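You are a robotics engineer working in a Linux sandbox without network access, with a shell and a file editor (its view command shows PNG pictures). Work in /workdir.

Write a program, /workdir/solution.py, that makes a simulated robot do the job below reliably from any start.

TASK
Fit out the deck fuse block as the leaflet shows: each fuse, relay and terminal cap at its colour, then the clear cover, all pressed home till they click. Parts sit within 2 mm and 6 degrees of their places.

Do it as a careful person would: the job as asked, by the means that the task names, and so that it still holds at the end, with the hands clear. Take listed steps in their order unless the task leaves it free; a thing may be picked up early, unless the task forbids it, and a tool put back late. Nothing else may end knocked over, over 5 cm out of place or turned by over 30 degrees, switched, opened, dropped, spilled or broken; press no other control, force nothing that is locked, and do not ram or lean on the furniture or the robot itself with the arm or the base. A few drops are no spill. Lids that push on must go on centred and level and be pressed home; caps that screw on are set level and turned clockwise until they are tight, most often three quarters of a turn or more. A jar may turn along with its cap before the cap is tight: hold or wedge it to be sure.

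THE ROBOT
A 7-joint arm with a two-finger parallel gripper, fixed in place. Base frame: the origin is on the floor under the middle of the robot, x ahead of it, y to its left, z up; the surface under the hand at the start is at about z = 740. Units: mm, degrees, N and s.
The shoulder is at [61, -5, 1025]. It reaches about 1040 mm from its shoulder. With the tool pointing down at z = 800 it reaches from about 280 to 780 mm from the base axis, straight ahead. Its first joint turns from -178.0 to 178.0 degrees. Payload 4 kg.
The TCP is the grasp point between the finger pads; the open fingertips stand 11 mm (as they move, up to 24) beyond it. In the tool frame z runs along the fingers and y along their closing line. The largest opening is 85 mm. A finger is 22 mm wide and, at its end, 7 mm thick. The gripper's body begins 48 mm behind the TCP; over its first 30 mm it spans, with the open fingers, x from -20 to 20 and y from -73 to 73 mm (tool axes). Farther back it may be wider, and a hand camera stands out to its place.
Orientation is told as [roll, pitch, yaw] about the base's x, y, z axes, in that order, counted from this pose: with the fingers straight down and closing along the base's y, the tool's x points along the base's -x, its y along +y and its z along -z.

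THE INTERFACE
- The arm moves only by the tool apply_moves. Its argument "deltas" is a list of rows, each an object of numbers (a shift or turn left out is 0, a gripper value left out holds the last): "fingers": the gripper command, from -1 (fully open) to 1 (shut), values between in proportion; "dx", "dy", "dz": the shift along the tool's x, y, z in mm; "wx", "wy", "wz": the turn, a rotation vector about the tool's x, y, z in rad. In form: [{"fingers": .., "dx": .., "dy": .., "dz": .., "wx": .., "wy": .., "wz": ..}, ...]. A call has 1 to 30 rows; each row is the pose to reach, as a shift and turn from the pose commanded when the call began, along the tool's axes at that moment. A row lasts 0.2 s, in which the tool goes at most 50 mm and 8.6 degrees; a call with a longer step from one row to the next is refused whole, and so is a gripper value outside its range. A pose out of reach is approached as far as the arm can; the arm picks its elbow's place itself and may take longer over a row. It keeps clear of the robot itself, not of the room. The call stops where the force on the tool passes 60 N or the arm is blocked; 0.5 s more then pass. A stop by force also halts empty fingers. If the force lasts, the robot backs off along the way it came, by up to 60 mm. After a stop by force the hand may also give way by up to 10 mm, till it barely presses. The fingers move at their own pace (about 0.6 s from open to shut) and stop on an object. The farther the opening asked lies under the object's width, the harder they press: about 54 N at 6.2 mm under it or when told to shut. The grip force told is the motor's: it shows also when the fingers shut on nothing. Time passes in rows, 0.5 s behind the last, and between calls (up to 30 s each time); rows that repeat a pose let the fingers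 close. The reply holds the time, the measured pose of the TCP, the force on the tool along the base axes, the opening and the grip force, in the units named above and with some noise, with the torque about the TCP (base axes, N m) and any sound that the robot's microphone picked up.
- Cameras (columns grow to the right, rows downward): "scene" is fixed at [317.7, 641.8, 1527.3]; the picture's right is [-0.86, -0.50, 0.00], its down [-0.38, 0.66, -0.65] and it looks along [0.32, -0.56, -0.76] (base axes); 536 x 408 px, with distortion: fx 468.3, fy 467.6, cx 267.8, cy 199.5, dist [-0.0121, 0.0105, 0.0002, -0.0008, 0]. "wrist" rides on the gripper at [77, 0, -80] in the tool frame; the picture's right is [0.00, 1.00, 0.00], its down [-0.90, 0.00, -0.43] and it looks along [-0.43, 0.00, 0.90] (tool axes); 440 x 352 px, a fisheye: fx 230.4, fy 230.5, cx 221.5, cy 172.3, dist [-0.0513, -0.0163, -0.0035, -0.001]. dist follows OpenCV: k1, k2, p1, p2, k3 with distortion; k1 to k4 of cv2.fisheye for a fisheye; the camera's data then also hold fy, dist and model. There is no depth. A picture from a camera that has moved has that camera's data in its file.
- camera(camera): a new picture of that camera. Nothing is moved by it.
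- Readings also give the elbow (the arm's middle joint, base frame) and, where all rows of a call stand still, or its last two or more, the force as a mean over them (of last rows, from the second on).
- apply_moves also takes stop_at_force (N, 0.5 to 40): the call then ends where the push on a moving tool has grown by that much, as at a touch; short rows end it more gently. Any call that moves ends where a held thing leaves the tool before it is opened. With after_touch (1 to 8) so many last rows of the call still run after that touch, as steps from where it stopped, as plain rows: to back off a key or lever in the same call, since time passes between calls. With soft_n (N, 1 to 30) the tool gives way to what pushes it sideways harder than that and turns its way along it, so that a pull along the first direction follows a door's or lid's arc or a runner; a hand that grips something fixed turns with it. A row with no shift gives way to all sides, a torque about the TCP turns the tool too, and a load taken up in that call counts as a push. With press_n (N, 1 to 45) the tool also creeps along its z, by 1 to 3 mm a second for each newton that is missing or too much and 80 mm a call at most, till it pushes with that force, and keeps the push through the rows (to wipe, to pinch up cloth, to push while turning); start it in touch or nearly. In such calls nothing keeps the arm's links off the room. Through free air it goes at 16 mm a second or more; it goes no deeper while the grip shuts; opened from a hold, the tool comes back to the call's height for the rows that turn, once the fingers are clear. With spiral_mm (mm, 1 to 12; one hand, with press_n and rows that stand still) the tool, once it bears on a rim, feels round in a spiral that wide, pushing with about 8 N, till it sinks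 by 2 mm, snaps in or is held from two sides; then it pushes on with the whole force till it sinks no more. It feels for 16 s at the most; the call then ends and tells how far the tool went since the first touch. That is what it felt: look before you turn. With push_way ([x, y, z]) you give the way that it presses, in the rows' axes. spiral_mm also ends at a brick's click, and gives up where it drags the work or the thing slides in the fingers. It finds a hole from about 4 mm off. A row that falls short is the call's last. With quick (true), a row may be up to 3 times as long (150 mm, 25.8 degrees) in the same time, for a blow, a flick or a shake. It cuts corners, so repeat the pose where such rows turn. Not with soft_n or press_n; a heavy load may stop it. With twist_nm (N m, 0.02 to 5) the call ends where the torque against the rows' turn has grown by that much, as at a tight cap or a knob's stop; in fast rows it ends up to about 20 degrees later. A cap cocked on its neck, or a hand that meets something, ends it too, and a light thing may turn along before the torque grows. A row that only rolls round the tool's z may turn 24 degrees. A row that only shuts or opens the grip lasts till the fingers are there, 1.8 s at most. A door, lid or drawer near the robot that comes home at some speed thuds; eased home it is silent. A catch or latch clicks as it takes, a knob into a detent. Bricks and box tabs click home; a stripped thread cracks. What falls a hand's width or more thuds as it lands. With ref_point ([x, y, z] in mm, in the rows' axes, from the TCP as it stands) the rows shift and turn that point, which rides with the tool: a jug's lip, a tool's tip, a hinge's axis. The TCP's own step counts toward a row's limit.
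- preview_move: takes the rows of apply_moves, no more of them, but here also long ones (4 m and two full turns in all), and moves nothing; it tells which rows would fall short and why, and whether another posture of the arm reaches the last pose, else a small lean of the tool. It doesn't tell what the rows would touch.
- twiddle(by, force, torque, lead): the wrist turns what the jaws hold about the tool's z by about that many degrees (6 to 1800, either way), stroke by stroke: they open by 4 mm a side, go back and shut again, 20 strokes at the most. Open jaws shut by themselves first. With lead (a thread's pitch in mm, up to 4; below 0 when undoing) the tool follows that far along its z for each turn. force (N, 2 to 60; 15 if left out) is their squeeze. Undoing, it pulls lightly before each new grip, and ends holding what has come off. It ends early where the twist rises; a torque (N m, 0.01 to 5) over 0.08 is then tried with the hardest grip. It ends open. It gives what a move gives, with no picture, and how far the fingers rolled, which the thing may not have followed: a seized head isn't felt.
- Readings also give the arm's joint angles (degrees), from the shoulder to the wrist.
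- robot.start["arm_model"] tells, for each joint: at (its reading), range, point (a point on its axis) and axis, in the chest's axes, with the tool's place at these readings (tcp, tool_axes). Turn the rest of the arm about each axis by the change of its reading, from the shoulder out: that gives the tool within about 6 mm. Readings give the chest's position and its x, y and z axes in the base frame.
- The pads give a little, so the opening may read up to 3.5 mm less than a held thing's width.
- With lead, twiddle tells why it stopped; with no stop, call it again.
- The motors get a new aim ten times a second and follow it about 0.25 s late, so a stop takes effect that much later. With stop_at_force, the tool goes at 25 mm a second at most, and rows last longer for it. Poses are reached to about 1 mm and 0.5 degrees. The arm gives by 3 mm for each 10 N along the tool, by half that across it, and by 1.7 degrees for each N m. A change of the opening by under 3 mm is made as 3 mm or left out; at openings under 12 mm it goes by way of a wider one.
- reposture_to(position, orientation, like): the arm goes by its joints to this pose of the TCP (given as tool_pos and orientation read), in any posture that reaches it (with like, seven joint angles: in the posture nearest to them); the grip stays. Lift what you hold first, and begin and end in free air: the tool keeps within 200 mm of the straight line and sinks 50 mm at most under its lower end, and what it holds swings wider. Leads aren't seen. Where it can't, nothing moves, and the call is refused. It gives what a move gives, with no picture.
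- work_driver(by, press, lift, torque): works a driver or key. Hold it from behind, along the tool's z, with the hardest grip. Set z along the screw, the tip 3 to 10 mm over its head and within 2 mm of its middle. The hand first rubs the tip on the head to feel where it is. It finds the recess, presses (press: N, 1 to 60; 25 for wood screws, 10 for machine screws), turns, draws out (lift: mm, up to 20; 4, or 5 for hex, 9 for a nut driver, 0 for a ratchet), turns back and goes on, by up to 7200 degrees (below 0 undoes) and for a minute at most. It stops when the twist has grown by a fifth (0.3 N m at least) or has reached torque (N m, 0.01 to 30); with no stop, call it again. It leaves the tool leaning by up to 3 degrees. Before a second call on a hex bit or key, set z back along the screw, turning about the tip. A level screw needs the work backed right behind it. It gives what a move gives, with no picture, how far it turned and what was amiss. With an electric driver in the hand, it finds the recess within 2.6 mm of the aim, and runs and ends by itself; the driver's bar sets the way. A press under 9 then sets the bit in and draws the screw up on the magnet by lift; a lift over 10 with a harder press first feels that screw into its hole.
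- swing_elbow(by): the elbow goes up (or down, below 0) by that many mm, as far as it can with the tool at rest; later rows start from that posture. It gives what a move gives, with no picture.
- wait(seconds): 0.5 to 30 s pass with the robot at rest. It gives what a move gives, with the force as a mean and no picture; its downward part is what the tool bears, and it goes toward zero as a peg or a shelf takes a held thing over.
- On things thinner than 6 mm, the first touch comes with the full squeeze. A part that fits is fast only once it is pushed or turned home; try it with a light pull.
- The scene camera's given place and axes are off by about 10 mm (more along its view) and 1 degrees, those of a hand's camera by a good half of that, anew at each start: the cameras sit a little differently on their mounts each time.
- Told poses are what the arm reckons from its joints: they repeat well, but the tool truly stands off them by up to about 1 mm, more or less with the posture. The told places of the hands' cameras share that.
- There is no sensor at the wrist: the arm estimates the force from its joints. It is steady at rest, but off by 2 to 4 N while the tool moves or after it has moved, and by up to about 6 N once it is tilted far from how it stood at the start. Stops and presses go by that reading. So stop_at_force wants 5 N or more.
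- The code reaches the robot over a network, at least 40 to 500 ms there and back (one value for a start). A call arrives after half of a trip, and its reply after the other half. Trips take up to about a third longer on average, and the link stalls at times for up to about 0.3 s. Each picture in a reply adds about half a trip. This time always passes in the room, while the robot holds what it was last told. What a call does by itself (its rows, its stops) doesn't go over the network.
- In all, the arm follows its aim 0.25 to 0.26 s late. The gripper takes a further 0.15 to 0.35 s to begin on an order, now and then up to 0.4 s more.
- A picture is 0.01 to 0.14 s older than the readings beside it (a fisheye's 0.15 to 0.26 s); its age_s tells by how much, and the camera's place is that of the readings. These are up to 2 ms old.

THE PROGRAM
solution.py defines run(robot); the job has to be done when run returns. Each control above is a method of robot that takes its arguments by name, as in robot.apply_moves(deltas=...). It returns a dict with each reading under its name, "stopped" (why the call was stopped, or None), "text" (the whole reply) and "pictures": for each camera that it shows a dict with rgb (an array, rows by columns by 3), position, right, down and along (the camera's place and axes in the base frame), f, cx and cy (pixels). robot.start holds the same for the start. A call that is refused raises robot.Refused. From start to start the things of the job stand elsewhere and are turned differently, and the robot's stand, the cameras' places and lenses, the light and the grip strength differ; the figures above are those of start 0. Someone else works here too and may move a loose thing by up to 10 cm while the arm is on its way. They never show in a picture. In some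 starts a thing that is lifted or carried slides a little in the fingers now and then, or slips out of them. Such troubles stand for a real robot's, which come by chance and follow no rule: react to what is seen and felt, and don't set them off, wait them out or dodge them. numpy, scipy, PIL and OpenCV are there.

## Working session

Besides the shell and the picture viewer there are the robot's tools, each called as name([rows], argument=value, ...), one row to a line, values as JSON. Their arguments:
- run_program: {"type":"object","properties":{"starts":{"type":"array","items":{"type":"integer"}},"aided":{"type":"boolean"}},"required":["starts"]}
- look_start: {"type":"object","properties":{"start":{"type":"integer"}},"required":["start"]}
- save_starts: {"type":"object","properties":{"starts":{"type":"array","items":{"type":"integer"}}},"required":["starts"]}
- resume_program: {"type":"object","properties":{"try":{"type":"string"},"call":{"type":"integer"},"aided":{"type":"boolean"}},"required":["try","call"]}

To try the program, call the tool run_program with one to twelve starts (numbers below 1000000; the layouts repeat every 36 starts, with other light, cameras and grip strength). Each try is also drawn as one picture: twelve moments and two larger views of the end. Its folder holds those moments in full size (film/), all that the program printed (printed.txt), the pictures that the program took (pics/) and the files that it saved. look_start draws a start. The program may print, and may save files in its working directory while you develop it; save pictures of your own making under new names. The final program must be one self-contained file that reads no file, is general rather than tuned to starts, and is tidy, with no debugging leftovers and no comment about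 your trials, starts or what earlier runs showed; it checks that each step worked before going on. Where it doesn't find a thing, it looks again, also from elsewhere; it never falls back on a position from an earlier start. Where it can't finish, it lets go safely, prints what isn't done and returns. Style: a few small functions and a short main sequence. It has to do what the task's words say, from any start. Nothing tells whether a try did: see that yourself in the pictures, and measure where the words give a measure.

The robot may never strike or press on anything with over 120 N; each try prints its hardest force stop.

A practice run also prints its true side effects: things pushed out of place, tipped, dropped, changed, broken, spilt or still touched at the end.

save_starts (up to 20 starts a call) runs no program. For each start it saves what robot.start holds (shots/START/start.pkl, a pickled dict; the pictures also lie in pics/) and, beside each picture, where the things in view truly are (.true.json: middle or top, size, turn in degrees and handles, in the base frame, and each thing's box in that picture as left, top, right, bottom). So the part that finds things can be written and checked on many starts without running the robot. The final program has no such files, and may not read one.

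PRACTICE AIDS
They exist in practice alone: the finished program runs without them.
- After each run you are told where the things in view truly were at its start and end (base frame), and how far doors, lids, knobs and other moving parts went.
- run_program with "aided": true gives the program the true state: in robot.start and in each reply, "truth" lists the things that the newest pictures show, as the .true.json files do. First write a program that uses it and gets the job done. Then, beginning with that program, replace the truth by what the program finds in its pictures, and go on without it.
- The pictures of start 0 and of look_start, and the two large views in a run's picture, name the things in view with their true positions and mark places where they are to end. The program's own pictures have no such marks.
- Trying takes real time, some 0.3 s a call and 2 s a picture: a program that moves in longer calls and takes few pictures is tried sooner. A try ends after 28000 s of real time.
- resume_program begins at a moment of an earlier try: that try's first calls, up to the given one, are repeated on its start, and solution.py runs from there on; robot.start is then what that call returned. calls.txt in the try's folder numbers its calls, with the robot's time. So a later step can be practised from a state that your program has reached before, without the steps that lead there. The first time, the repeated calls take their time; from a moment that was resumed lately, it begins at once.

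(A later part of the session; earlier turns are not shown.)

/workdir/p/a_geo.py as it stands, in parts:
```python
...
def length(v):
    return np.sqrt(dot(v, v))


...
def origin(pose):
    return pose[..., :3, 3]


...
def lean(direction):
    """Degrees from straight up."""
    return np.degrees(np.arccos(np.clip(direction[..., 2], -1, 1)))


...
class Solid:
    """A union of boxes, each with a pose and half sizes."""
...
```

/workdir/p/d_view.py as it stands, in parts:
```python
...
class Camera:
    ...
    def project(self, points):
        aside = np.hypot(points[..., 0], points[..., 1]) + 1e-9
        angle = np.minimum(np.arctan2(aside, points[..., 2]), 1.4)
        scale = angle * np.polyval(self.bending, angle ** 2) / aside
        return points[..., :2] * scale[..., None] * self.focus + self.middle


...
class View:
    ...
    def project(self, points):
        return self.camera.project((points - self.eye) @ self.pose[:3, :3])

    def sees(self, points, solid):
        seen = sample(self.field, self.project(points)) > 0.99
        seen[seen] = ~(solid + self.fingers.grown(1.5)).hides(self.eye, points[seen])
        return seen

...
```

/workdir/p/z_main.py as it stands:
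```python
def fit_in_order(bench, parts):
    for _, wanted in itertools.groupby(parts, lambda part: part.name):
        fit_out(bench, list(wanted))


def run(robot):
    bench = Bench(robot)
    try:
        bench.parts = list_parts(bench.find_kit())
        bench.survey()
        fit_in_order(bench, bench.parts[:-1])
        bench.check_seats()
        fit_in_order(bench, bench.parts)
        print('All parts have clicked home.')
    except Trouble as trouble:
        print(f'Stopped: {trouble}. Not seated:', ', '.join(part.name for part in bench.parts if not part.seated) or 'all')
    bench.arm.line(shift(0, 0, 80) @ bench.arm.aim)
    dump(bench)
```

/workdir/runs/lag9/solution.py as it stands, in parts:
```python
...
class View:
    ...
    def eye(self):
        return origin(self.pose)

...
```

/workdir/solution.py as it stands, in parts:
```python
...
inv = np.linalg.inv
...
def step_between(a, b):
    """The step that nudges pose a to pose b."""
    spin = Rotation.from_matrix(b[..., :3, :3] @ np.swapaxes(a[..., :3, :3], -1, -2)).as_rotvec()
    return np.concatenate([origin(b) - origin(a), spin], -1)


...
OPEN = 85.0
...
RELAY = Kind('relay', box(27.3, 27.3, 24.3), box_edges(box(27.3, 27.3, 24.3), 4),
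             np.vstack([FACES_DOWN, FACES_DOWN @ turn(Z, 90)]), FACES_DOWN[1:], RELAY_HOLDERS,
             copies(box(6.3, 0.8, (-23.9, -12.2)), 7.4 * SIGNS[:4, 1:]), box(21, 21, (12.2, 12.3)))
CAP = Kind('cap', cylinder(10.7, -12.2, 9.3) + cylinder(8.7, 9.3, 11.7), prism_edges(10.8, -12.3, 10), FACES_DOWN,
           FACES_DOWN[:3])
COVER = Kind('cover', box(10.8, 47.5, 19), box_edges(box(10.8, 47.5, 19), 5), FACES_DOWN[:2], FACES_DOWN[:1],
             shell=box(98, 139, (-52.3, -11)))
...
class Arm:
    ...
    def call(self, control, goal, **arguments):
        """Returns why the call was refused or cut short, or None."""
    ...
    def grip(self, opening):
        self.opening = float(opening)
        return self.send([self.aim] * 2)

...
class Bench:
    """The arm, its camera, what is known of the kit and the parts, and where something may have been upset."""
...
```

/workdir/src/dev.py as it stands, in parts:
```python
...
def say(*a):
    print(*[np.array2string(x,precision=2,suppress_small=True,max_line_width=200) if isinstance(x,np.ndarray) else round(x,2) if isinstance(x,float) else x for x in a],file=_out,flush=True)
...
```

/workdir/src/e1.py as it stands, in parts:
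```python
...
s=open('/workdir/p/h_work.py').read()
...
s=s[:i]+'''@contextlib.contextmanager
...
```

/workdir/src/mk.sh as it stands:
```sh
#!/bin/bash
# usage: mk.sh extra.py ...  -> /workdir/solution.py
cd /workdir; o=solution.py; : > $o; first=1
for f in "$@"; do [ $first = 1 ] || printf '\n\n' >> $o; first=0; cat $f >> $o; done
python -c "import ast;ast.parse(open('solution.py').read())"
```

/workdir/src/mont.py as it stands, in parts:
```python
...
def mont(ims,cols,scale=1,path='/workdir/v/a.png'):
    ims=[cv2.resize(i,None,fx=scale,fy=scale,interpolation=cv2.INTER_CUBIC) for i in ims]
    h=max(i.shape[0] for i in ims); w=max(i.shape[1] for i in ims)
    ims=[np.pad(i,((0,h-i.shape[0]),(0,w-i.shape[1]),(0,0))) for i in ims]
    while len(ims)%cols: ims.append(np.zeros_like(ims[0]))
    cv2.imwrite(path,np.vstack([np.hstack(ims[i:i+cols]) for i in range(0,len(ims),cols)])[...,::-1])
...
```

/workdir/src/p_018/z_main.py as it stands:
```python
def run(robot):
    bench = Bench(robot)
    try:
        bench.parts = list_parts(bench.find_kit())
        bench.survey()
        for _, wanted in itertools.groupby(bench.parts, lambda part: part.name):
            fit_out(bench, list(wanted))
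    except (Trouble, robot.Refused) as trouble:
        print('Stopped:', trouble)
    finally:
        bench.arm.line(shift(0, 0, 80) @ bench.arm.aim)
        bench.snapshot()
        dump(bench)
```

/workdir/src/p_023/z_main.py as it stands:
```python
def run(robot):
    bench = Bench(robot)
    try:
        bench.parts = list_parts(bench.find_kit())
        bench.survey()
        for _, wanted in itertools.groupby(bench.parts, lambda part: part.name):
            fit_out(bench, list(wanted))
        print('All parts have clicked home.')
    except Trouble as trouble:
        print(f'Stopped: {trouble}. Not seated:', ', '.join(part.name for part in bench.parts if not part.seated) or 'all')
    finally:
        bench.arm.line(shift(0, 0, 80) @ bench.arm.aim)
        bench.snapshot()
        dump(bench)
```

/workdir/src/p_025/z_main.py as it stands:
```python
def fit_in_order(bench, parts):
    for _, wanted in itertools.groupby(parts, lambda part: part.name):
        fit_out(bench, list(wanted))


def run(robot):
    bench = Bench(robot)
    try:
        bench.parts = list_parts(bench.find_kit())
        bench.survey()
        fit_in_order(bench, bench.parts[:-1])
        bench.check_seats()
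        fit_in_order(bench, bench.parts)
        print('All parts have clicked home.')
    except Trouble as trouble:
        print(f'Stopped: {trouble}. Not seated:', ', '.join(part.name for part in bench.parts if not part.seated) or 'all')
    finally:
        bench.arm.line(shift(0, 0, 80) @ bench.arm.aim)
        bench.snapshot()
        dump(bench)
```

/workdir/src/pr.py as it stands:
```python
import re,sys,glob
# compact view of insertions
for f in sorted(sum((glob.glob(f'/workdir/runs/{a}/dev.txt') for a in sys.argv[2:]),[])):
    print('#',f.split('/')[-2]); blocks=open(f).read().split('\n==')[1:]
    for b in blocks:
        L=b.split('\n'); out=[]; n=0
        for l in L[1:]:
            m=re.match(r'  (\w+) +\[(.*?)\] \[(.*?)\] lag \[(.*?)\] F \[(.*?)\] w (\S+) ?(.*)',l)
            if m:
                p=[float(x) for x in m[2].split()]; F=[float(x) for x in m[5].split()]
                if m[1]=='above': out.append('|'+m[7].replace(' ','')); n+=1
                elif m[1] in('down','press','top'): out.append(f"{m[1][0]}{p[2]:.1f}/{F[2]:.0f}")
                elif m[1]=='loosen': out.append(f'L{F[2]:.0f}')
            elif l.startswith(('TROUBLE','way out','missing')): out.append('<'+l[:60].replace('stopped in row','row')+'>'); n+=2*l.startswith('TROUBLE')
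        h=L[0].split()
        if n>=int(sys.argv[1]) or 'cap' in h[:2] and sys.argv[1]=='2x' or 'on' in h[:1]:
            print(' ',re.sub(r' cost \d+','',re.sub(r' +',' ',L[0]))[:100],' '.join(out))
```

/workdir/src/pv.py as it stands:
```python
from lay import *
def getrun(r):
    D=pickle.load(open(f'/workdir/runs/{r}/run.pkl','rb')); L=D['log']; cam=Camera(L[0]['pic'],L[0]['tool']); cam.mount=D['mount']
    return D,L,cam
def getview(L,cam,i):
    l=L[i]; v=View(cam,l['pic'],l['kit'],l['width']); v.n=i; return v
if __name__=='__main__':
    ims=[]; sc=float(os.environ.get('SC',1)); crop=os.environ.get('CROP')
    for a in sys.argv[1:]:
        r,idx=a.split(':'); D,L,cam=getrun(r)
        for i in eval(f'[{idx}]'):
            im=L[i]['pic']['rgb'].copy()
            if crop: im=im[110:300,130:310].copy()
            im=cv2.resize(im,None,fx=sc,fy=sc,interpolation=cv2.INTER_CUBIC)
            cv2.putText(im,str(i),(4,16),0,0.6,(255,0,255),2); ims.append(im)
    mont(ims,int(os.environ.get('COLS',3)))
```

run_program(starts=[108,110,114,116,118,119,126,128])

```text
start 108: the program ran to its end; ended at 969 s after 490 calls; force stops 0; side effects: none; picture: runs/027_start108/film.png
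truly, at the start (base frame, mm): blue maxi fuse middle [580.0, 243.0, 767.0], turned -117.0 degrees; blue maxi fuse middle [630.0, 236.0, 767.0], turned -90.0 degrees; yellow maxi fuse middle [594.0, 382.0, 753.0], turned 76.0 degrees; yellow maxi fuse middle [630.0, 380.0, 767.0], turned -90.0 degrees; orange maxi fuse middle [518.0, 339.0, 753.0], turned 3.0 degrees; orange maxi fuse middle [630.0, 308.0, 767.0], turned -90.0 degrees; green maxi fuse middle [595.0, 442.0, 753.0], turned -95.0 degrees; green maxi fuse middle [630.0, 344.0, 767.0], turned -90.0 degrees; red maxi fuse middle [560.0, 272.0, 767.0], turned -90.0 degrees; red maxi fuse middle [630.0, 272.0, 767.0], turned -90.0 degrees; black plug-in relay middle [722.0, 401.0, 763.0], turned -125.0 degrees; grey plug-in relay middle [720.0, 303.0, 769.0], turned -90.0 degrees; black plug-in relay middle [782.0, 246.0, 763.0], turned 44.0 degrees; red terminal cap middle [528.0, -67.0, 761.0], turned 151.0 degrees; black terminal cap middle [529.0, -211.0, 761.0], turned 31.0 degrees; clear fuse cover middle [715.0, -232.0, 780.0], turned 96.0 degrees
truly, at the end (base frame, mm): blue maxi fuse middle [700.0, 145.0, 791.0], turned -90.0 degrees; blue maxi fuse middle [649.0, 70.0, 792.0], turned -90.0 degrees; yellow maxi fuse middle [649.0, 95.0, 791.0], turned 90.0 degrees; yellow maxi fuse middle [701.0, 120.0, 791.0], turned 90.0 degrees; orange maxi fuse middle [701.0, 95.0, 791.0], turned 90.0 degrees; orange maxi fuse middle [649.0, 45.0, 791.0], turned -90.0 degrees; green maxi fuse middle [701.0, 70.0, 791.0], turned -90.0 degrees; green maxi fuse middle [649.0, 145.0, 791.0], turned -90.0 degrees; red maxi fuse middle [649.0, 120.0, 791.0], turned -90.0 degrees; red maxi fuse middle [701.0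, 45.0, 791.0], turned -90.0 degrees; black plug-in relay middle [721.0, -10.0, 794.0], turned -90.0 degrees; grey plug-in relay middle [675.0, -10.0, 794.0], turned -90.0 degrees; black plug-in relay middle [629.0, -10.0, 794.0], turned -90.0 degrees; red terminal cap middle [707.0, -61.0, 792.0], turned 8.0 degrees; black terminal cap middle [643.0, -61.0, 792.0], turned -141.0 degrees; clear fuse cover middle [675.0, 95.0, 804.0], turned -90.0 degrees
All parts have clicked home.

start 110: the program ran to its end; ended at 974 s after 505 calls; force stops 0; side effects: none; picture: runs/027_start110/film.png
truly, at the start (base frame, mm): blue maxi fuse middle [554.0, -46.0, 753.0], turned -142.0 degrees; blue maxi fuse middle [630.0, 36.0, 767.0], turned -90.0 degrees; yellow maxi fuse middle [548.0, 204.0, 753.0], turned 177.0 degrees; yellow maxi fuse middle [630.0, 180.0, 767.0], turned -90.0 degrees; orange maxi fuse middle [560.0, 108.0, 767.0], turned -90.0 degrees; orange maxi fuse middle [630.0, 108.0, 767.0], turned -90.0 degrees; green maxi fuse middle [560.0, 144.0, 767.0], turned -90.0 degrees; green maxi fuse middle [630.0, 144.0, 767.0], turned -90.0 degrees; red maxi fuse middle [550.0, 27.0, 767.0], turned -90.0 degrees; red maxi fuse middle [630.0, 72.0, 767.0], turned -90.0 degrees; black plug-in relay middle [682.0, 152.0, 763.0], turned -48.0 degrees; grey plug-in relay middle [720.0, 103.0, 769.0], turned -90.0 degrees; black plug-in relay middle [799.0, 6.0, 763.0], turned 8.0 degrees; red terminal cap middle [557.0, -314.0, 761.0], turned -180.0 degrees; black terminal cap middle [590.0, -407.0, 761.0], turned 44.0 degrees; clear fuse cover middle [733.0, -428.0, 780.0], turned -13.0 degrees
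truly, at the end (base frame, mm): blue maxi fuse middle [649.0, -130.0, 791.0], turned -90.0 degrees; blue maxi fuse middle [701.0, -55.0, 791.0], turned -90.0 degrees; yellow maxi fuse middle [649.0, -105.0, 791.0], turned 90.0 degrees; yellow maxi fuse middle [701.0, -80.0, 791.0], turned 90.0 degrees; orange maxi fuse middle [649.0, -155.0, 791.0], turned 90.0 degrees; orange maxi fuse middle [701.0, -105.0, 791.0], turned 90.0 degrees; green maxi fuse middle [701.0, -130.0, 792.0], turned 90.0 degrees; green maxi fuse middle [649.0, -55.0, 791.0], turned -90.0 degrees; red maxi fuse middle [701.0, -155.0, 791.0], turned 90.0 degrees; red maxi fuse middle [649.0, -80.0, 791.0], turned -90.0 degrees; black plug-in relay middle [721.0, -210.0, 794.0], turned -90.0 degrees; grey plug-in relay middle [675.0, -210.0, 794.0], turned -90.0 degrees; black plug-in relay middle [629.0, -210.0, 794.0], turned -90.0 degrees; red terminal cap middle [707.0, -261.0, 792.0], turned 46.0 degrees; black terminal cap middle [643.0, -261.0, 792.0], turned 38.0 degrees; clear fuse cover middle [675.0, -105.0, 804.0], turned -90.0 degrees
All parts have clicked home.

start 114: the program ran to its end; ended at 1355 s after 593 calls; force stops 0; side effects: none; picture: runs/027_start114/film.png
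truly, at the start (base frame, mm): blue maxi fuse middle [545.0, -85.0, 753.0], turned 8.0 degrees; blue maxi fuse middle [580.0, -64.0, 767.0], turned -90.0 degrees; yellow maxi fuse middle [503.0, 150.0, 753.0], turned 28.0 degrees; yellow maxi fuse middle [601.0, 140.0, 753.0], turned 57.0 degrees; orange maxi fuse middle [549.0, 97.0, 753.0], turned 41.0 degrees; orange maxi fuse middle [580.0, 8.0, 767.0], turned -90.0 degrees; green maxi fuse middle [510.0, 111.0, 753.0], turned 160.0 degrees; green maxi fuse middle [600.0, 99.0, 759.0], turned -108.0 degrees; red maxi fuse middle [484.0, -52.0, 762.0], turned 167.0 degrees; red maxi fuse middle [580.0, -28.0, 767.0], turned -90.0 degrees; black plug-in relay middle [659.0, 113.0, 763.0], turned 4.0 degrees; grey plug-in relay middle [670.0, 3.0, 769.0], turned -90.0 degrees; black plug-in relay middle [670.0, -59.0, 769.0], turned -90.0 degrees; red terminal cap middle [537.0, -423.0, 761.0], turned 17.0 degrees; black terminal cap middle [476.0, -509.0, 761.0], turned 19.0 degrees; clear fuse cover middle [654.0, -543.0, 780.0], turned -149.0 degrees
truly, at the end (base frame, mm): blue maxi fuse middle [599.0, -230.0, 791.0], turned -90.0 degrees; blue maxi fuse middle [651.0, -155.0, 791.0], turned -90.0 degrees; yellow maxi fuse middle [599.0, -205.0, 791.0], turned 90.0 degrees; yellow maxi fuse middle [651.0, -180.0, 791.0], turned -90.0 degrees; orange maxi fuse middle [651.0, -205.0, 791.0], turned -90.0 degrees; orange maxi fuse middle [599.0, -255.0, 791.0], turned -90.0 degrees; green maxi fuse middle [651.0, -230.0, 791.0], turned -90.0 degrees; green maxi fuse middle [599.0, -155.0, 791.0], turned 90.0 degrees; red maxi fuse middle [651.0, -255.0, 791.0], turned -90.0 degrees; red maxi fuse middle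 [599.0, -180.0, 791.0], turned -90.0 degrees; black plug-in relay middle [671.0, -310.0, 794.0], turned -90.0 degrees; grey plug-in relay middle [625.0, -310.0, 794.0], turned -90.0 degrees; black plug-in relay middle [579.0, -310.0, 794.0], turned -90.0 degrees; red terminal cap middle [657.0, -361.0, 792.0], turned -131.0 degrees; black terminal cap middle [593.0, -361.0, 792.0], turned 125.0 degrees; clear fuse cover middle [625.0, -205.0, 804.0], turned -90.0 degrees
All parts have clicked home.

start 116: the program ran to its end; ended at 952 s after 494 calls; force stops 0; side effects: none; picture: runs/027_start116/film.png
truly, at the start (base frame, mm): blue maxi fuse middle [497.0, -11.0, 753.0], turned -131.0 degrees; blue maxi fuse middle [580.0, 36.0, 767.0], turned -90.0 degrees; yellow maxi fuse middle [547.0, 199.0, 753.0], turned -35.0 degrees; yellow maxi fuse middle [569.0, 251.0, 753.0], turned 35.0 degrees; orange maxi fuse middle [510.0, 108.0, 767.0], turned -90.0 degrees; orange maxi fuse middle [580.0, 108.0, 767.0], turned -90.0 degrees; green maxi fuse middle [498.0, 207.0, 753.0], turned 4.0 degrees; green maxi fuse middle [577.0, 160.0, 761.0], turned 90.0 degrees; red maxi fuse middle [510.0, 72.0, 767.0], turned -90.0 degrees; red maxi fuse middle [580.0, 72.0, 767.0], turned -90.0 degrees; black plug-in relay middle [670.0, 165.0, 769.0], turned -90.0 degrees; grey plug-in relay middle [670.0, 103.0, 769.0], turned -90.0 degrees; black plug-in relay middle [736.0, 48.0, 763.0], turned 56.0 degrees; red terminal cap middle [491.0, -253.0, 761.0], turned 157.0 degrees; black terminal cap middle [493.0, -430.0, 761.0], turned 83.0 degrees; clear fuse cover middle [640.0, -457.0, 780.0], turned 109.0 degrees
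truly, at the end (base frame, mm): blue maxi fuse middle [651.0, -55.0, 791.0], turned -90.0 degrees; blue maxi fuse middle [599.0, -130.0, 791.0], turned -90.0 degrees; yellow maxi fuse middle [599.0, -105.0, 791.0], turned 90.0 degrees; yellow maxi fuse middle [651.0, -80.0, 791.0], turned 90.0 degrees; orange maxi fuse middle [599.0, -155.0, 791.0], turned -90.0 degrees; orange maxi fuse middle [651.0, -105.0, 791.0], turned -90.0 degrees; green maxi fuse middle [651.0, -130.0, 791.0], turned -90.0 degrees; green maxi fuse middle [599.0, -55.0, 791.0], turned 90.0 degrees; red maxi fuse middle [599.0, -80.0, 791.0], turned 90.0 degrees; red maxi fuse middle [651.0, -155.0, 791.0], turned 90.0 degrees; black plug-in relay middle [671.0, -210.0, 794.0], turned -90.0 degrees; grey plug-in relay middle [625.0, -210.0, 794.0], turned 90.0 degrees; black plug-in relay middle [579.0, -210.0, 794.0], turned -90.0 degrees; red terminal cap middle [657.0, -261.0, 792.0], turned 177.0 degrees; black terminal cap middle [593.0, -261.0, 792.0], turned 118.0 degrees; clear fuse cover middle [625.0, -105.0, 804.0], turned -90.0 degrees
All parts have clicked home.

start 118: the program ran to its end; ended at 1057 s after 510 calls; force stops 0; side effects: none; picture: runs/027_start118/film.png
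truly, at the start (base frame, mm): blue maxi fuse middle [529.0, -37.0, 753.0], turned 91.0 degrees; blue maxi fuse middle [635.0, 12.0, 753.0], turned -178.0 degrees; yellow maxi fuse middle [518.0, 191.0, 753.0], turned 65.0 degrees; yellow maxi fuse middle [630.0, 180.0, 767.0], turned -90.0 degrees; orange maxi fuse middle [560.0, 108.0, 767.0], turned -90.0 degrees; orange maxi fuse middle [630.0, 108.0, 767.0], turned -90.0 degrees; green maxi fuse middle [560.0, 144.0, 767.0], turned -90.0 degrees; green maxi fuse middle [630.0, 144.0, 767.0], turned -90.0 degrees; red maxi fuse middle [556.0, 12.0, 753.0], turned 168.0 degrees; red maxi fuse middle [630.0, 72.0, 767.0], turned -90.0 degrees; black plug-in relay middle [756.0, 152.0, 763.0], turned -73.0 degrees; grey plug-in relay middle [720.0, 103.0, 769.0], turned -90.0 degrees; black plug-in relay middle [720.0, 41.0, 769.0], turned -90.0 degrees; red terminal cap middle [565.0, -262.0, 761.0], turned -100.0 degrees; black terminal cap middle [560.0, -425.0, 761.0], turned -90.0 degrees; clear fuse cover middle [715.0, -465.0, 780.0], turned 38.0 degrees
truly, at the end (base frame, mm): blue maxi fuse middle [701.0, -55.0, 791.0], turned -90.0 degrees; blue maxi fuse middle [649.0, -130.0, 791.0], turned -90.0 degrees; yellow maxi fuse middle [649.0, -105.0, 791.0], turned -90.0 degrees; yellow maxi fuse middle [701.0, -80.0, 791.0], turned -90.0 degrees; orange maxi fuse middle [701.0, -105.0, 791.0], turned -90.0 degrees; orange maxi fuse middle [649.0, -155.0, 791.0], turned -90.0 degrees; green maxi fuse middle [701.0, -130.0, 791.0], turned 90.0 degrees; green maxi fuse middle [649.0, -55.0, 791.0], turned -90.0 degrees; red maxi fuse middle [701.0, -155.0, 791.0], turned 90.0 degrees; red maxi fuse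 middle [649.0, -80.0, 791.0], turned -90.0 degrees; black plug-in relay middle [721.0, -210.0, 794.0], turned -90.0 degrees; grey plug-in relay middle [675.0, -210.0, 794.0], turned -90.0 degrees; black plug-in relay middle [629.0, -210.0, 794.0], turned -90.0 degrees; red terminal cap middle [707.0, -261.0, 792.0], turned -17.0 degrees; black terminal cap middle [643.0, -261.0, 792.0], turned -123.0 degrees; clear fuse cover middle [675.0, -105.0, 804.0], turned 90.0 degrees
All parts have clicked home.

start 119: the program ran to its end; ended at 1442 s after 642 calls; force stops 0; side effects: none; picture: runs/027_start119/film.png
truly, at the start (base frame, mm): blue maxi fuse middle [477.0, -76.0, 753.0], turned 110.0 degrees; blue maxi fuse middle [580.0, -64.0, 767.0], turned -90.0 degrees; yellow maxi fuse middle [500.0, 135.0, 753.0], turned 47.0 degrees; yellow maxi fuse middle [541.0, 168.0, 752.0], turned 90.0 degrees; orange maxi fuse middle [510.0, 8.0, 767.0], turned -90.0 degrees; orange maxi fuse middle [580.0, 8.0, 767.0], turned -90.0 degrees; green maxi fuse middle [510.0, 44.0, 767.0], turned -90.0 degrees; green maxi fuse middle [546.0, 123.0, 753.0], turned 68.0 degrees; red maxi fuse middle [476.0, -43.0, 756.0], turned 104.0 degrees; red maxi fuse middle [580.0, -28.0, 767.0], turned -90.0 degrees; black plug-in relay middle [696.0, 127.0, 763.0], turned 74.0 degrees; grey plug-in relay middle [670.0, 3.0, 769.0], turned -90.0 degrees; black plug-in relay middle [711.0, -55.0, 763.0], turned 146.0 degrees; red terminal cap middle [504.0, -400.0, 761.0], turned -107.0 degrees; black terminal cap middle [510.0, -525.0, 761.0], turned -90.0 degrees; clear fuse cover middle [635.0, -515.0, 780.0], turned -90.0 degrees
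truly, at the end (base frame, mm): blue maxi fuse middle [599.0, -230.0, 791.0], turned 90.0 degrees; blue maxi fuse middle [651.0, -155.0, 791.0], turned -90.0 degrees; yellow maxi fuse middle [599.0, -205.0, 791.0], turned 90.0 degrees; yellow maxi fuse middle [651.0, -180.0, 791.0], turned 90.0 degrees; orange maxi fuse middle [599.0, -255.0, 791.0], turned 90.0 degrees; orange maxi fuse middle [651.0, -205.0, 791.0], turned 90.0 degrees; green maxi fuse middle [599.0, -155.0, 791.0], turned -90.0 degrees; green maxi fuse middle [651.0, -230.0, 792.0], turned -90.0 degrees; red maxi fuse middle [651.0, -255.0, 791.0], turned -90.0 degrees; red maxi fuse middle [599.0, -180.0, 791.0], turned -90.0 degrees; black plug-in relay middle [579.0, -310.0, 794.0], turned -90.0 degrees; grey plug-in relay middle [625.0, -310.0, 794.0], turned -90.0 degrees; black plug-in relay middle [671.0, -310.0, 794.0], turned -90.0 degrees; red terminal cap middle [657.0, -361.0, 792.0], turned 123.0 degrees; black terminal cap middle [593.0, -361.0, 792.0], turned 46.0 degrees; clear fuse cover middle [625.0, -205.0, 804.0], turned -90.0 degrees
All parts have clicked home.

start 126: the program ran to its end; ended at 1237 s after 552 calls; force stops 0; side effects: none; picture: runs/027_start126/film.png
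truly, at the start (base frame, mm): blue maxi fuse middle [497.0, 58.0, 753.0], turned -17.0 degrees; blue maxi fuse middle [580.0, 86.0, 767.0], turned -90.0 degrees; yellow maxi fuse middle [504.0, 283.0, 753.0], turned -10.0 degrees; yellow maxi fuse middle [589.0, 263.0, 753.0], turned -90.0 degrees; orange maxi fuse middle [510.0, 158.0, 767.0], turned -90.0 degrees; orange maxi fuse middle [615.0, 178.0, 753.0], turned -96.0 degrees; green maxi fuse middle [510.0, 194.0, 767.0], turned -90.0 degrees; green maxi fuse middle [560.0, 214.0, 761.0], turned -89.0 degrees; red maxi fuse middle [510.0, 122.0, 767.0], turned -90.0 degrees; red maxi fuse middle [580.0, 122.0, 767.0], turned -90.0 degrees; black plug-in relay middle [709.0, 264.0, 763.0], turned -106.0 degrees; grey plug-in relay middle [670.0, 153.0, 769.0], turned -90.0 degrees; black plug-in relay middle [720.0, 108.0, 763.0], turned 38.0 degrees; red terminal cap middle [510.0, -238.0, 761.0], turned 26.0 degrees; black terminal cap middle [495.0, -410.0, 761.0], turned 158.0 degrees; clear fuse cover middle [673.0, -391.0, 780.0], turned 139.0 degrees
truly, at the end (base frame, mm): blue maxi fuse middle [651.0, -5.0, 791.0], turned 90.0 degrees; blue maxi fuse middle [599.0, -80.0, 791.0], turned -90.0 degrees; yellow maxi fuse middle [651.0, -30.0, 791.0], turned -90.0 degrees; yellow maxi fuse middle [599.0, -55.0, 791.0], turned -90.0 degrees; orange maxi fuse middle [599.0, -105.0, 791.0], turned -90.0 degrees; orange maxi fuse middle [651.0, -55.0, 791.0], turned -90.0 degrees; green maxi fuse middle [599.0, -5.0, 791.0], turned -90.0 degrees; green maxi fuse middle [651.0, -80.0, 791.0], turned -90.0 degrees; red maxi fuse middle [651.0, -105.0, 791.0], turned 90.0 degrees; red maxi fuse middle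 [599.0, -30.0, 791.0], turned -90.0 degrees; black plug-in relay middle [671.0, -160.0, 794.0], turned -90.0 degrees; grey plug-in relay middle [625.0, -160.0, 794.0], turned -90.0 degrees; black plug-in relay middle [579.0, -160.0, 794.0], turned -90.0 degrees; red terminal cap middle [657.0, -211.0, 792.0], turned -70.0 degrees; black terminal cap middle [593.0, -211.0, 792.0], turned -133.0 degrees; clear fuse cover middle [625.0, -55.0, 804.0], turned -90.0 degrees
All parts have clicked home.

start 128: the program ran to its end; ended at 996 s after 479 calls; force stops 0; side effects: none; picture: runs/027_start128/film.png
truly, at the start (base frame, mm): blue maxi fuse middle [476.0, -79.0, 753.0], turned -18.0 degrees; blue maxi fuse middle [580.0, -64.0, 767.0], turned -90.0 degrees; yellow maxi fuse middle [510.0, 80.0, 767.0], turned -90.0 degrees; yellow maxi fuse middle [601.0, 148.0, 753.0], turned -2.0 degrees; orange maxi fuse middle [510.0, 8.0, 767.0], turned -90.0 degrees; orange maxi fuse middle [567.0, 24.0, 761.0], turned -90.0 degrees; green maxi fuse middle [510.0, 44.0, 767.0], turned -90.0 degrees; green maxi fuse middle [544.0, 120.0, 753.0], turned 35.0 degrees; red maxi fuse middle [510.0, -28.0, 767.0], turned -90.0 degrees; red maxi fuse middle [546.0, -50.0, 760.0], turned 125.0 degrees; black plug-in relay middle [632.0, 63.0, 763.0], turned -39.0 degrees; grey plug-in relay middle [670.0, 3.0, 769.0], turned -90.0 degrees; black plug-in relay middle [670.0, -59.0, 769.0], turned -90.0 degrees; red terminal cap middle [497.0, -423.0, 761.0], turned -119.0 degrees; black terminal cap middle [479.0, -510.0, 761.0], turned 25.0 degrees; clear fuse cover middle [628.0, -550.0, 780.0], turned -98.0 degrees
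truly, at the end (base frame, mm): blue maxi fuse middle [599.0, -230.0, 791.0], turned 90.0 degrees; blue maxi fuse middle [651.0, -155.0, 791.0], turned -90.0 degrees; yellow maxi fuse middle [651.0, -180.0, 791.0], turned -90.0 degrees; yellow maxi fuse middle [599.0, -205.0, 791.0], turned 90.0 degrees; orange maxi fuse middle [599.0, -255.0, 791.0], turned 90.0 degrees; orange maxi fuse middle [651.0, -205.0, 791.0], turned 90.0 degrees; green maxi fuse middle [599.0, -155.0, 791.0], turned -90.0 degrees; green maxi fuse middle [651.0, -230.0, 791.0], turned 90.0 degrees; red maxi fuse middle [599.0, -180.0, 791.0], turned -90.0 degrees; red maxi fuse middle [651.0, -255.0, 791.0], turned 90.0 degrees; black plug-in relay middle [671.0, -310.0, 794.0], turned -90.0 degrees; grey plug-in relay middle [625.0, -310.0, 794.0], turned -90.0 degrees; black plug-in relay middle [580.0, -310.0, 794.0], turned -90.0 degrees; red terminal cap middle [657.0, -361.0, 792.0], turned 85.0 degrees; black terminal cap middle [593.0, -361.0, 792.0], turned 132.0 degrees; clear fuse cover middle [625.0, -205.0, 804.0], turned -90.0 degrees
All parts have clicked home.
```

```bash
cd /workdir; export OMP_NUM_THREADS=1; python src/st.py '027_*' 2>&1 | tail -30; python src/pr.py 2 '027_*' 2>&1 | tail -50; grep -h "^rough" runs/027_*/dev.txt; grep -h "^seat" runs/02[67]_*/dev.txt | awk '{print $NF}' | sort -n | tail -3; grep -c "^==" runs/027_*/dev.txt; grep -h "^missing" runs/027_*/dev.txt | grep -v "\[\]"
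```

```text
027_start108 8 fuse 0 stopped in row 5: the held thing left the tool; the commanded pose is now the meas
027_start110 118 fuse 0 the red fuse isn't where it was
027_start119 46 fuse 0 stopped in row 5: the held thing left the tool; the commanded pose is now the meas
027_start119 89 fuse 1 stopped in row 11: the held thing left the tool; the commanded pose is now the mea
027_start119 116 fuse 0 stopped in row 10: the held thing left the tool; the commanded pose is now the mea
027_start119 157 fuse 1 stopped in row 22: the held thing left the tool; the commanded pose is now the mea
027_start119 246 relay 1 stopped in row 5: the held thing left the tool; the commanded pose is now the meas
('cap', 0) 16 heights [ 0.9  1.2  1.7 15.7 16.2] top [1.7, 1.8, 1.8, 15.3, 15.5, 15.5, 15.9, 16.2]
('cover', 0) 8 heights [0.6 0.7 1.4 1.9 2. ] top [0.6, 0.8, 1.1, 1.1, 1.6, 1.7, 1.8, 2.0]
('fuse', 0) 81 heights [ 5.   6.   9.4 10.2 13.8] top [10.3, 10.4, 10.6, 10.7, 10.8, 12.4, 12.4, 13.8]
('fuse', 1) 35 heights [-0.4 -0.1  0.4  1.   1.5] top [0.7, 0.7, 0.8, 0.9, 1.1, 1.2, 1.3, 1.5]
('relay', 0) 26 heights [ 6.7  8.2  9.4 10.2 11.2] top [9.8, 10.0, 10.0, 10.1, 10.1, 10.3, 10.7, 11.2]
('relay', 1) 12 heights [-0.2 -0.1  1.   1.6  2.3] top [0.9, 0.9, 1.0, 1.3, 1.3, 1.5, 1.6, 2.3]
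click fuse 79 [10. 13. 17. 20. 26.]
click relay 24 [18.  21.  28.5 33.7 36. ]
click cap 16 [ 8.  16.  21.5 28.  30. ]
click cover 8 [11.  16.6 20.5 25.1 30. ]
[]
# 027_start108
   blue fuse [-45. 191. 1.] st 0 w 8.9 4.5 sl 0 0 [-26. 25. 24.] t 81 pic 27 <TROUBLE row 5: the held thing left the tool; the > <missing [] 147>
   on top blue fuse t5.7/9 p1.7/13
   grey relay [ 45. 258. 2.] st 0 w 28 4.5 sl 8 8 [ 0. -55. 26.] t 624 pic 66 |[0.0.] d11.2/-1 |[3.0.] d10.3/1 p10.1/8 p9.3/15 p6.4/20 p6.2/24 p6.2/11 p5.9/20 p5.4/28 p1.2/31
# 027_start110
   red fuse [-125. 181. 0.] st 0 w 29.2 4.5 sl 4 0 [-26. 75. 24.] t 482 pic 53 <TROUBLE the red fuse isn't where it was> <missing [] 505>
   red fuse [-45. 263. 0.] st 0 w 29.2 4.5 sl 0 0 [26. 0. 24.] t 574 pic 62 |[0.0.] d12.4/1 |[3.0.] d13.8/2 |[-3.0.] d12.4/1 p9.5/6 p6.8/12 p5.5/20 p1.3/19
# 027_start114
# 027_start116
# 027_start118
# 027_start119
   yellow fuse [-115. 191. 0.] st 0 w 29.2 4.5 sl 0 0 [26. 75. 24.] t 271 pic 35 <TROUBLE row 5: the held thing left the tool; the > <missing [] 309>
   yellow fuse [-146. 34. -19.] st 1 w 29.2 4.5 sl 45 45 [-45. 335. 0.] t 473 pic 53 <TROUBLE row 11: the held thing left the tool; the> <missing [] 511>
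   orange fuse [-45. 263. 1.] st 0 w 29.2 4.5 sl 1 0 [-26. 0. 24.] t 580 pic 62 <TROUBLE row 10: the held thing left the tool; the> <missing [] 609>
   green fuse [-80. 372. -19.] st 1 w 29.2 4.5 sl 45 45 [-45. 335. 0.] t 728 pic 73 <TROUBLE row 22: the held thing left the tool; the> <missing [] 770>
   black relay [-144. 41. -10.] st 1 w 28 4.5 sl 45 45 [ 45. 320. 2.] t 1067 pic 96 <TROUBLE row 5: the held thing left the tool; the > <missing [] 1114>
# 027_start126
# 027_start128
   black relay [ 45. 196. 2.] st 0 w 28 4.5 sl 1 0 [-46. -55. 26.] t 744 pic 69 |[0.0.] d10.7/-1 |[3.0.] d10.1/0 p9.6/9 p8.6/18 p7.8/23 p4.9/22 p4.9/24 p5.1/13 p5.1/21 p5.0/30 p-0.1/33
rough 0.0 0.28 0.5
rough 0.0 0.1 0.5
0.26
0.31
0.31
runs/027_start108/dev.txt:25
runs/027_start110/dev.txt:25
runs/027_start114/dev.txt:31
runs/027_start116/dev.txt:25
runs/027_start118/dev.txt:25
runs/027_start119/dev.txt:34
runs/027_start126/dev.txt:27
runs/027_start128/dev.txt:24
missing ['yellow fuse'] 100
missing ['yellow fuse'] 209
```

View /workdir/runs/027_start119/film.png

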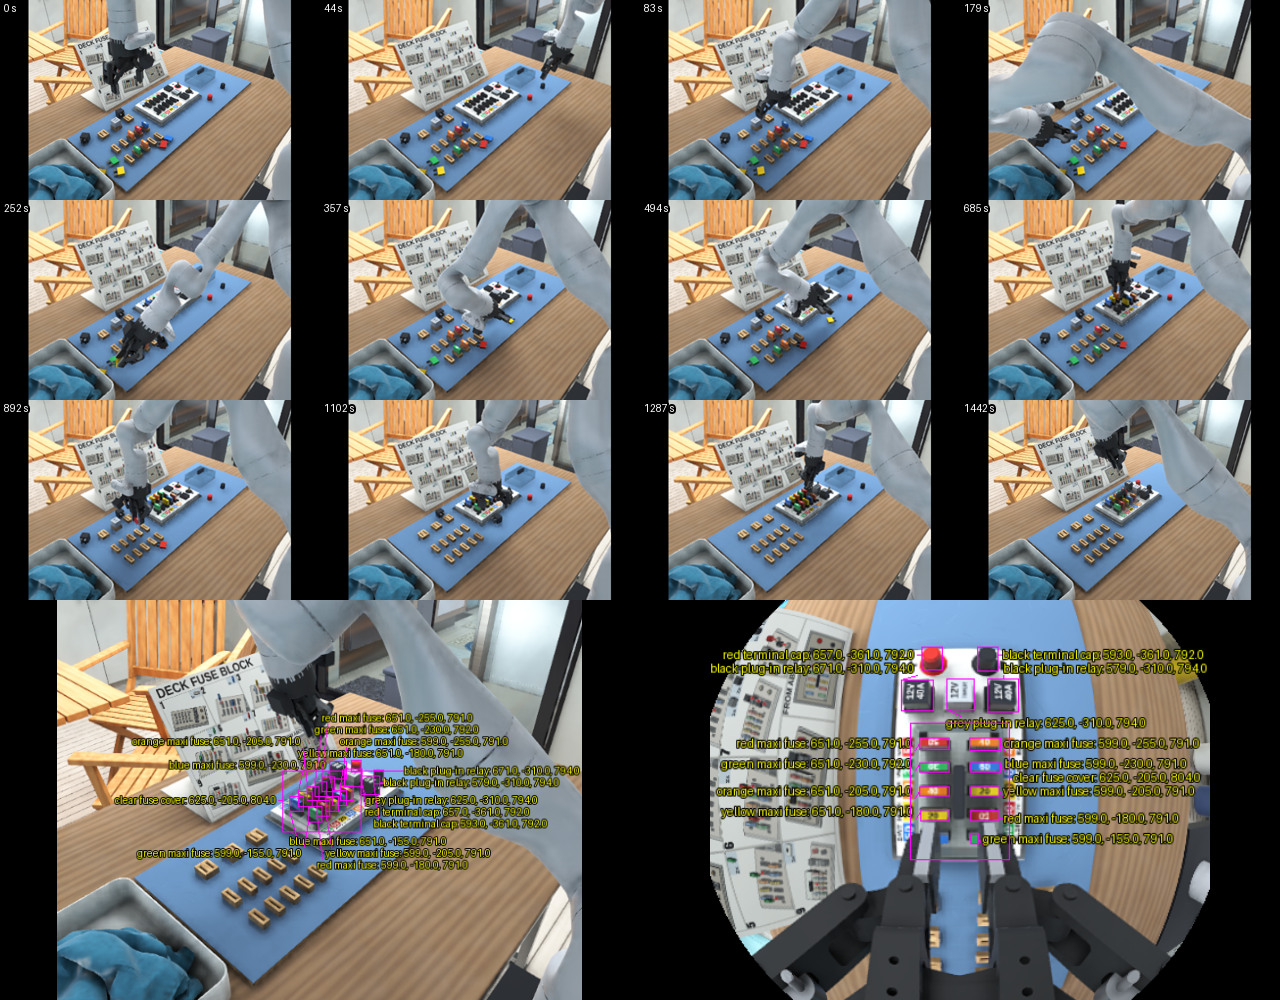

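```bash
cd /workdir/src; export OMP_NUM_THREADS=1; grep -n "^missing\|^==\|TROUBLE" ../runs/027_start119/dev.txt | head -24 | cut -c1-130; python - <<'EOF'
from pv import *
D,L,cam=getrun('027_start119')
last=None
for i,l in enumerate(L[:56]):
    y=[None if p is None else tuple(origin(p).round(1))+(round(lean(p[:3,2])),) for n,p,s in l['parts'] if n=='yellow fuse']
    if y!=last: print(i,round(l['t']),[None if q is None else [float(x) for x in q] for q in y])
    last=y
ims=[]
for i in range(15,50):
    v=getview(L,cam,i); c=np.array([[-84,423,-20.]])
    if length(v.eye-c[0])<300 and v.sees(c,Solid())[0]:
        x,y=(v.project(c)[0]-40).astype(int); im=np.pad(L[i]['pic']['rgb'],((40,40),(40,40),(0,0)))[y+40:y+120,x+40:x+120]
        im=cv2.resize(im,None,fx=3,fy=3,interpolation=cv2.INTER_CUBIC); cv2.putText(im,str(i),(4,16),0,0.6,(255,0,255),2); ims.append(im)
mont(ims,6)
EOF
```

```text
1:missing [] 98
3:== blue fuse [-45. 191.   0.] st 0 cost 1 w 8.9 4.5 sl 1 0 [ 26. 100.  24.] t 98 pic 27
14:== blue fuse [-147.  173.  -19.] st 1 cost 16 w 29.2 4.5 sl 45 45 [-45. 335.   0.] t 161 pic 29
22:== blue fuse [-45. 335.   0.] st 0 cost 1 w 8.9 4.5 sl 0 0 [-26.  25.  24.] t 193 pic 31
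33:== yellow fuse [-129.  385.  -19.] st 1 cost 17 w 29.2 4.5 sl 38 52 [-115.  191.    0.] t 231 pic 33
41:== yellow fuse [-115.  191.    0.] st 0 cost 2 w 29.2 4.5 sl 0 0 [26. 75. 24.] t 271 pic 35
46:TROUBLE stopped in row 5: the held thing left the tool; the commanded pose is now the measured one
47:missing [] 309
49:== yellow fuse [-32. 167. -15.] st 2 cost 23 w 29.2 4.5 sl 14 8 [-145.   40.  -19.] t 309 pic 40
57:== yellow fuse [-144.   39.  -19.] st 1 cost 14 w 29.2 4.5 sl 45 45 [-45. 335.   0.] t 347 pic 43
65:== yellow fuse [-45. 335.   0.] st 0 cost 2 w 29.2 4.5 sl 0 0 [-26.  50.  24.] t 382 pic 45
76:== yellow fuse [-86. 429. -23.] st 3 cost 38 w 39.0 4.5 sl 0 0 [-145.   40.  -13.] t 423 pic 47
82:missing [] 473
84:== yellow fuse [-146.   34.  -19.] st 1 cost 14 w 29.2 4.5 sl 45 45 [-45. 335.   0.] t 473 pic 53
89:TROUBLE stopped in row 11: the held thing left the tool; the commanded pose is now the measured one
90:missing [] 511
92:== yellow fuse [-144.   35.  -19.] st 1 cost 21 w 29.2 4.5 sl 37 52 [-115.  227.    0.] t 511 pic 58
100:== yellow fuse [-115.  227.    0.] st 0 cost 2 w 29.2 4.5 sl 0 0 [26. 75. 24.] t 541 pic 60
111:== orange fuse [-45. 263.   1.] st 0 cost 2 w 29.2 4.5 sl 1 0 [-26.   0.  24.] t 580 pic 62
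116:TROUBLE stopped in row 10: the held thing left the tool; the commanded pose is now the measured one
117:missing [] 609
119:== orange fuse [-115.  263.    0.] st 0 cost 2 w 29.2 4.5 sl 1 0 [-26.   0.  24.] t 609 pic 67
131:== orange fuse [-45. 264.   1.] st 0 cost 3 w 29.2 4.5 sl 7 8 [26. 50. 24.] t 653 pic 69
141:== green fuse [-115.  299.    1.] st 0 cost 1 w 8.9 4.5 sl 1 0 [-26. 100.  24.] t 692 pic 71
0 8 []
7 37 [None, None]
27 132 [[-128.9, 384.7, -19.5, 90.0], [-86.3, 428.6, -22.9, 112.0]]
35 276 [[-115.0, 191.0, 0.3, 0.0], [-86.3, 428.6, -22.9, 112.0]]
36 298 [None, [-86.3, 428.6, -22.9, 112.0]]
40 319 [[-32.5, 167.4, -15.3, 111.0], [-86.3, 428.6, -22.9, 112.0]]
42 347 [[-145.0, 40.0, -19.4, 90.0], [-86.3, 428.6, -22.9, 112.0]]
43 357 [[-144.2, 39.2, -19.5, 90.0], [-86.3, 428.6, -22.9, 112.0]]
45 387 [[-45.0, 335.0, 0.3, 0.0], [-86.3, 428.6, -22.9, 112.0]]
46 406 [[-44.4, 335.5, 0.3, 0.0], [-86.3, 428.6, -22.9, 112.0]]
47 428 [[-26.0, 50.0, 24.1, 0.0], [-86.3, 428.6, -22.9, 112.0]]
49 461 [[-26.0, 50.0, 24.1, 0.0], None]
53 480 [[-26.0, 50.0, 24.1, 0.0], [-146.2, 34.3, -19.4, 90.0]]
54 499 [[-26.0, 50.0, 24.1, 0.0], None]
```

View /workdir/v/a.png

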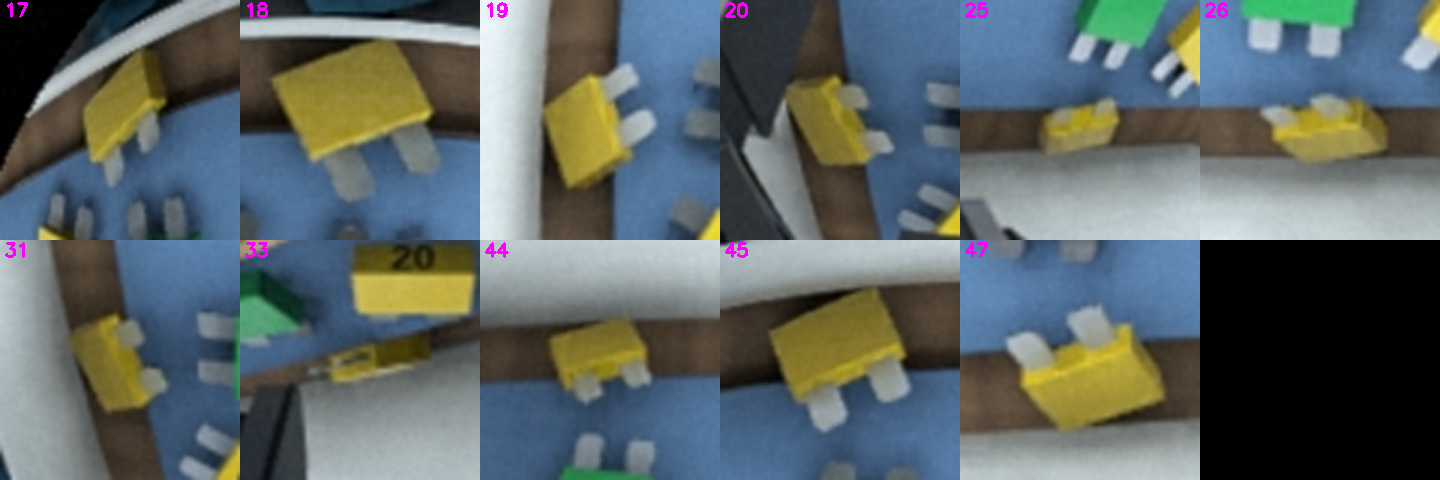

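```bash
cd /workdir/src; export OMP_NUM_THREADS=1; grep -n "^missing \['" ../runs/027_*/dev.txt; r=$(grep -l "^missing \['" ../runs/027_*/dev.txt | head -1); grep -n "^missing\|^==\|TROUBLE" $r | head -16 | cut -c1-130
```

```text
../runs/027_start126/dev.txt:1:missing ['yellow fuse'] 100
../runs/027_start126/dev.txt:20:missing ['yellow fuse'] 209
1:missing ['yellow fuse'] 100
3:== blue fuse [-45. 191.   0.] st 0 cost 1 w 8.9 4.5 sl 1 0 [-26.  25.  24.] t 100 pic 27
14:== blue fuse [-134.  165.  -19.] st 3 cost 26 w 34.0 4.5 sl 0 0 [-145.   40.  -19.] t 166 pic 29
20:missing ['yellow fuse'] 209
21:missing [] 283
23:== blue fuse [-144.   40.  -19.] st 1 cost 13 w 29.2 4.5 sl 45 45 [-45. 263.   0.] t 283 pic 55
31:== blue fuse [-45. 263.   0.] st 0 cost 1 w 8.9 4.5 sl 0 0 [ 26. 100.  24.] t 324 pic 57
41:== yellow fuse [-35. 375. -19.] st 2 cost 22 w 29.2 4.5 sl 0 0 [-145.   40.  -19.] t 361 pic 59
49:== yellow fuse [-144.   39.  -19.] st 1 cost 15 w 29.2 4.5 sl 45 45 [-45. 299.   0.] t 394 pic 62
57:== yellow fuse [-45. 299.   0.] st 0 cost 2 w 29.2 4.5 sl 0 0 [-26.  50.  24.] t 430 pic 64
69:== yellow fuse [-156.  381.  -19.] st 2 cost 22 w 29.2 4.5 sl 0 0 [-145.   40.  -19.] t 472 pic 66
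77:== yellow fuse [-145.   40.  -19.] st 1 cost 15 w 29.2 4.5 sl 45 45 [-45. 299.   0.] t 503 pic 69
85:== yellow fuse [-45. 299.   0.] st 0 cost 2 w 29.2 4.5 sl 0 0 [26. 75. 24.] t 538 pic 71
97:== orange fuse [-115.  263.    1.] st 0 cost 2 w 29.2 4.5 sl 1 0 [-26.   0.  24.] t 576 pic 73
108:== orange fuse [ -8. 289. -19.] st 3 cost 31 w 43.0 4.5 sl 0 0 [-145.   40.  -19.] t 615 pic 75
114:missing [] 659
```

```bash
cd /workdir/src; export OMP_NUM_THREADS=1; python - <<'EOF'
from pv import *
D,L,cam=getrun('027_start126')
last=None
for i,l in enumerate(L[:60]):
    y=[None if p is None else tuple(origin(p).round(1))+(round(lean(p[:3,2])),) for n,p,s in l['parts'] if n=='yellow fuse']
    if y!=last: print(i,round(l['t']),[None if q is None else [float(x) for x in q] for q in y])
    last=y
ims=[]
for i in list(range(15,27))+list(range(43,55)):
    v=getview(L,cam,i); c=np.array([[-156,381,-20.]])
    if length(v.eye-c[0])<260 and v.sees(c,Solid())[0]:
        x,y=(v.project(c)[0]-60).astype(int); im=np.pad(L[i]['pic']['rgb'],((60,60),(60,60),(0,0)))[y+60:y+180,x+60:x+180]
        im=cv2.resize(im,None,fx=2,fy=2,interpolation=cv2.INTER_CUBIC); cv2.putText(im,str(i),(4,16),0,0.6,(255,0,255),2); ims.append(im)
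mont(ims,6)
EOF
```

```text
0 8 []
7 35 [None, None]
27 135 [[-34.8, 374.5, -19.5, 90.0], None]
55 293 [[-34.7, 374.6, -19.4, 90.0], [-156.3, 380.7, -19.4, 90.0]]
```

View /workdir/v/a.png

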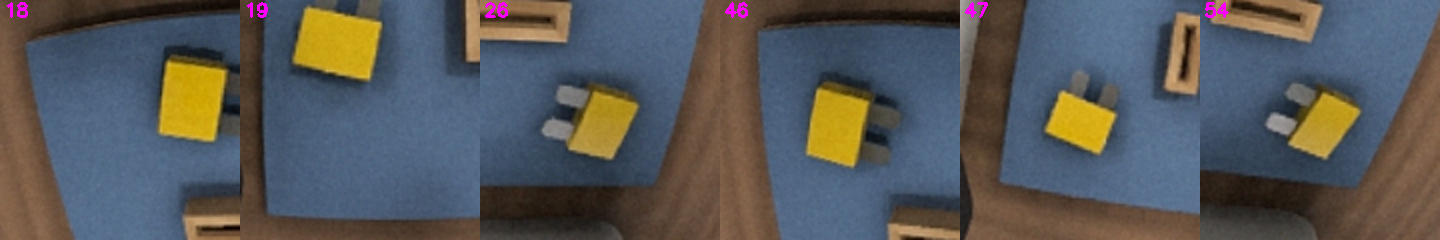

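```bash
cd /workdir; cat > src/drop.py <<'EOF'
DROPS={RELAY:1,CAP:2,COVER:2}
_left={}; _rng=[]
_travel=Bench.travel
def _dropping(self,goal,load=Solid()):
    p,arm=self.held,self.arm
    if not _rng: _rng.append(np.random.default_rng(int(abs(arm.shoulder.sum()+self.camera.focus.sum())*1000)))
    if not p or _left.setdefault(id(p),DROPS.get(p.kind,0))<=0: return _travel(self,goal,load)
    _left[id(p)]-=1
    def send(poses,**o):
        del arm.send
        poses=poses[:30]; k=int(_rng[0].integers(0,max(len(poses)-2,1))); chunk=arm.kit@np.array(poses[:k+4]); w=arm.width
        rows=[dict(zip(('dx','dy','dz','wx','wy','wz'),s.tolist()),fingers=1-2*(min(w+10,85) if i>=k else 0)/OPEN) for i,s in enumerate(step_between(np.eye(4),inv(arm.command)@chunk))]
        arm.call(arm.robot.apply_moves,chunk[-1],deltas=rows); arm.grip(0)
        say('DROP',p.name,k,len(poses),origin(inv(arm.kit)@chunk[k]).round(),arm.width)
        return 'test drop'
    arm.send=send
    try: return _travel(self,goal,load)
    finally: arm.__dict__.pop('send',None)
Bench.travel=_dropping
EOF
src/mk.sh p/[a-y]_*.py src/dev.py src/drop.py p/z_main.py; wc -l solution.py
```

```text
1492 solution.py
```

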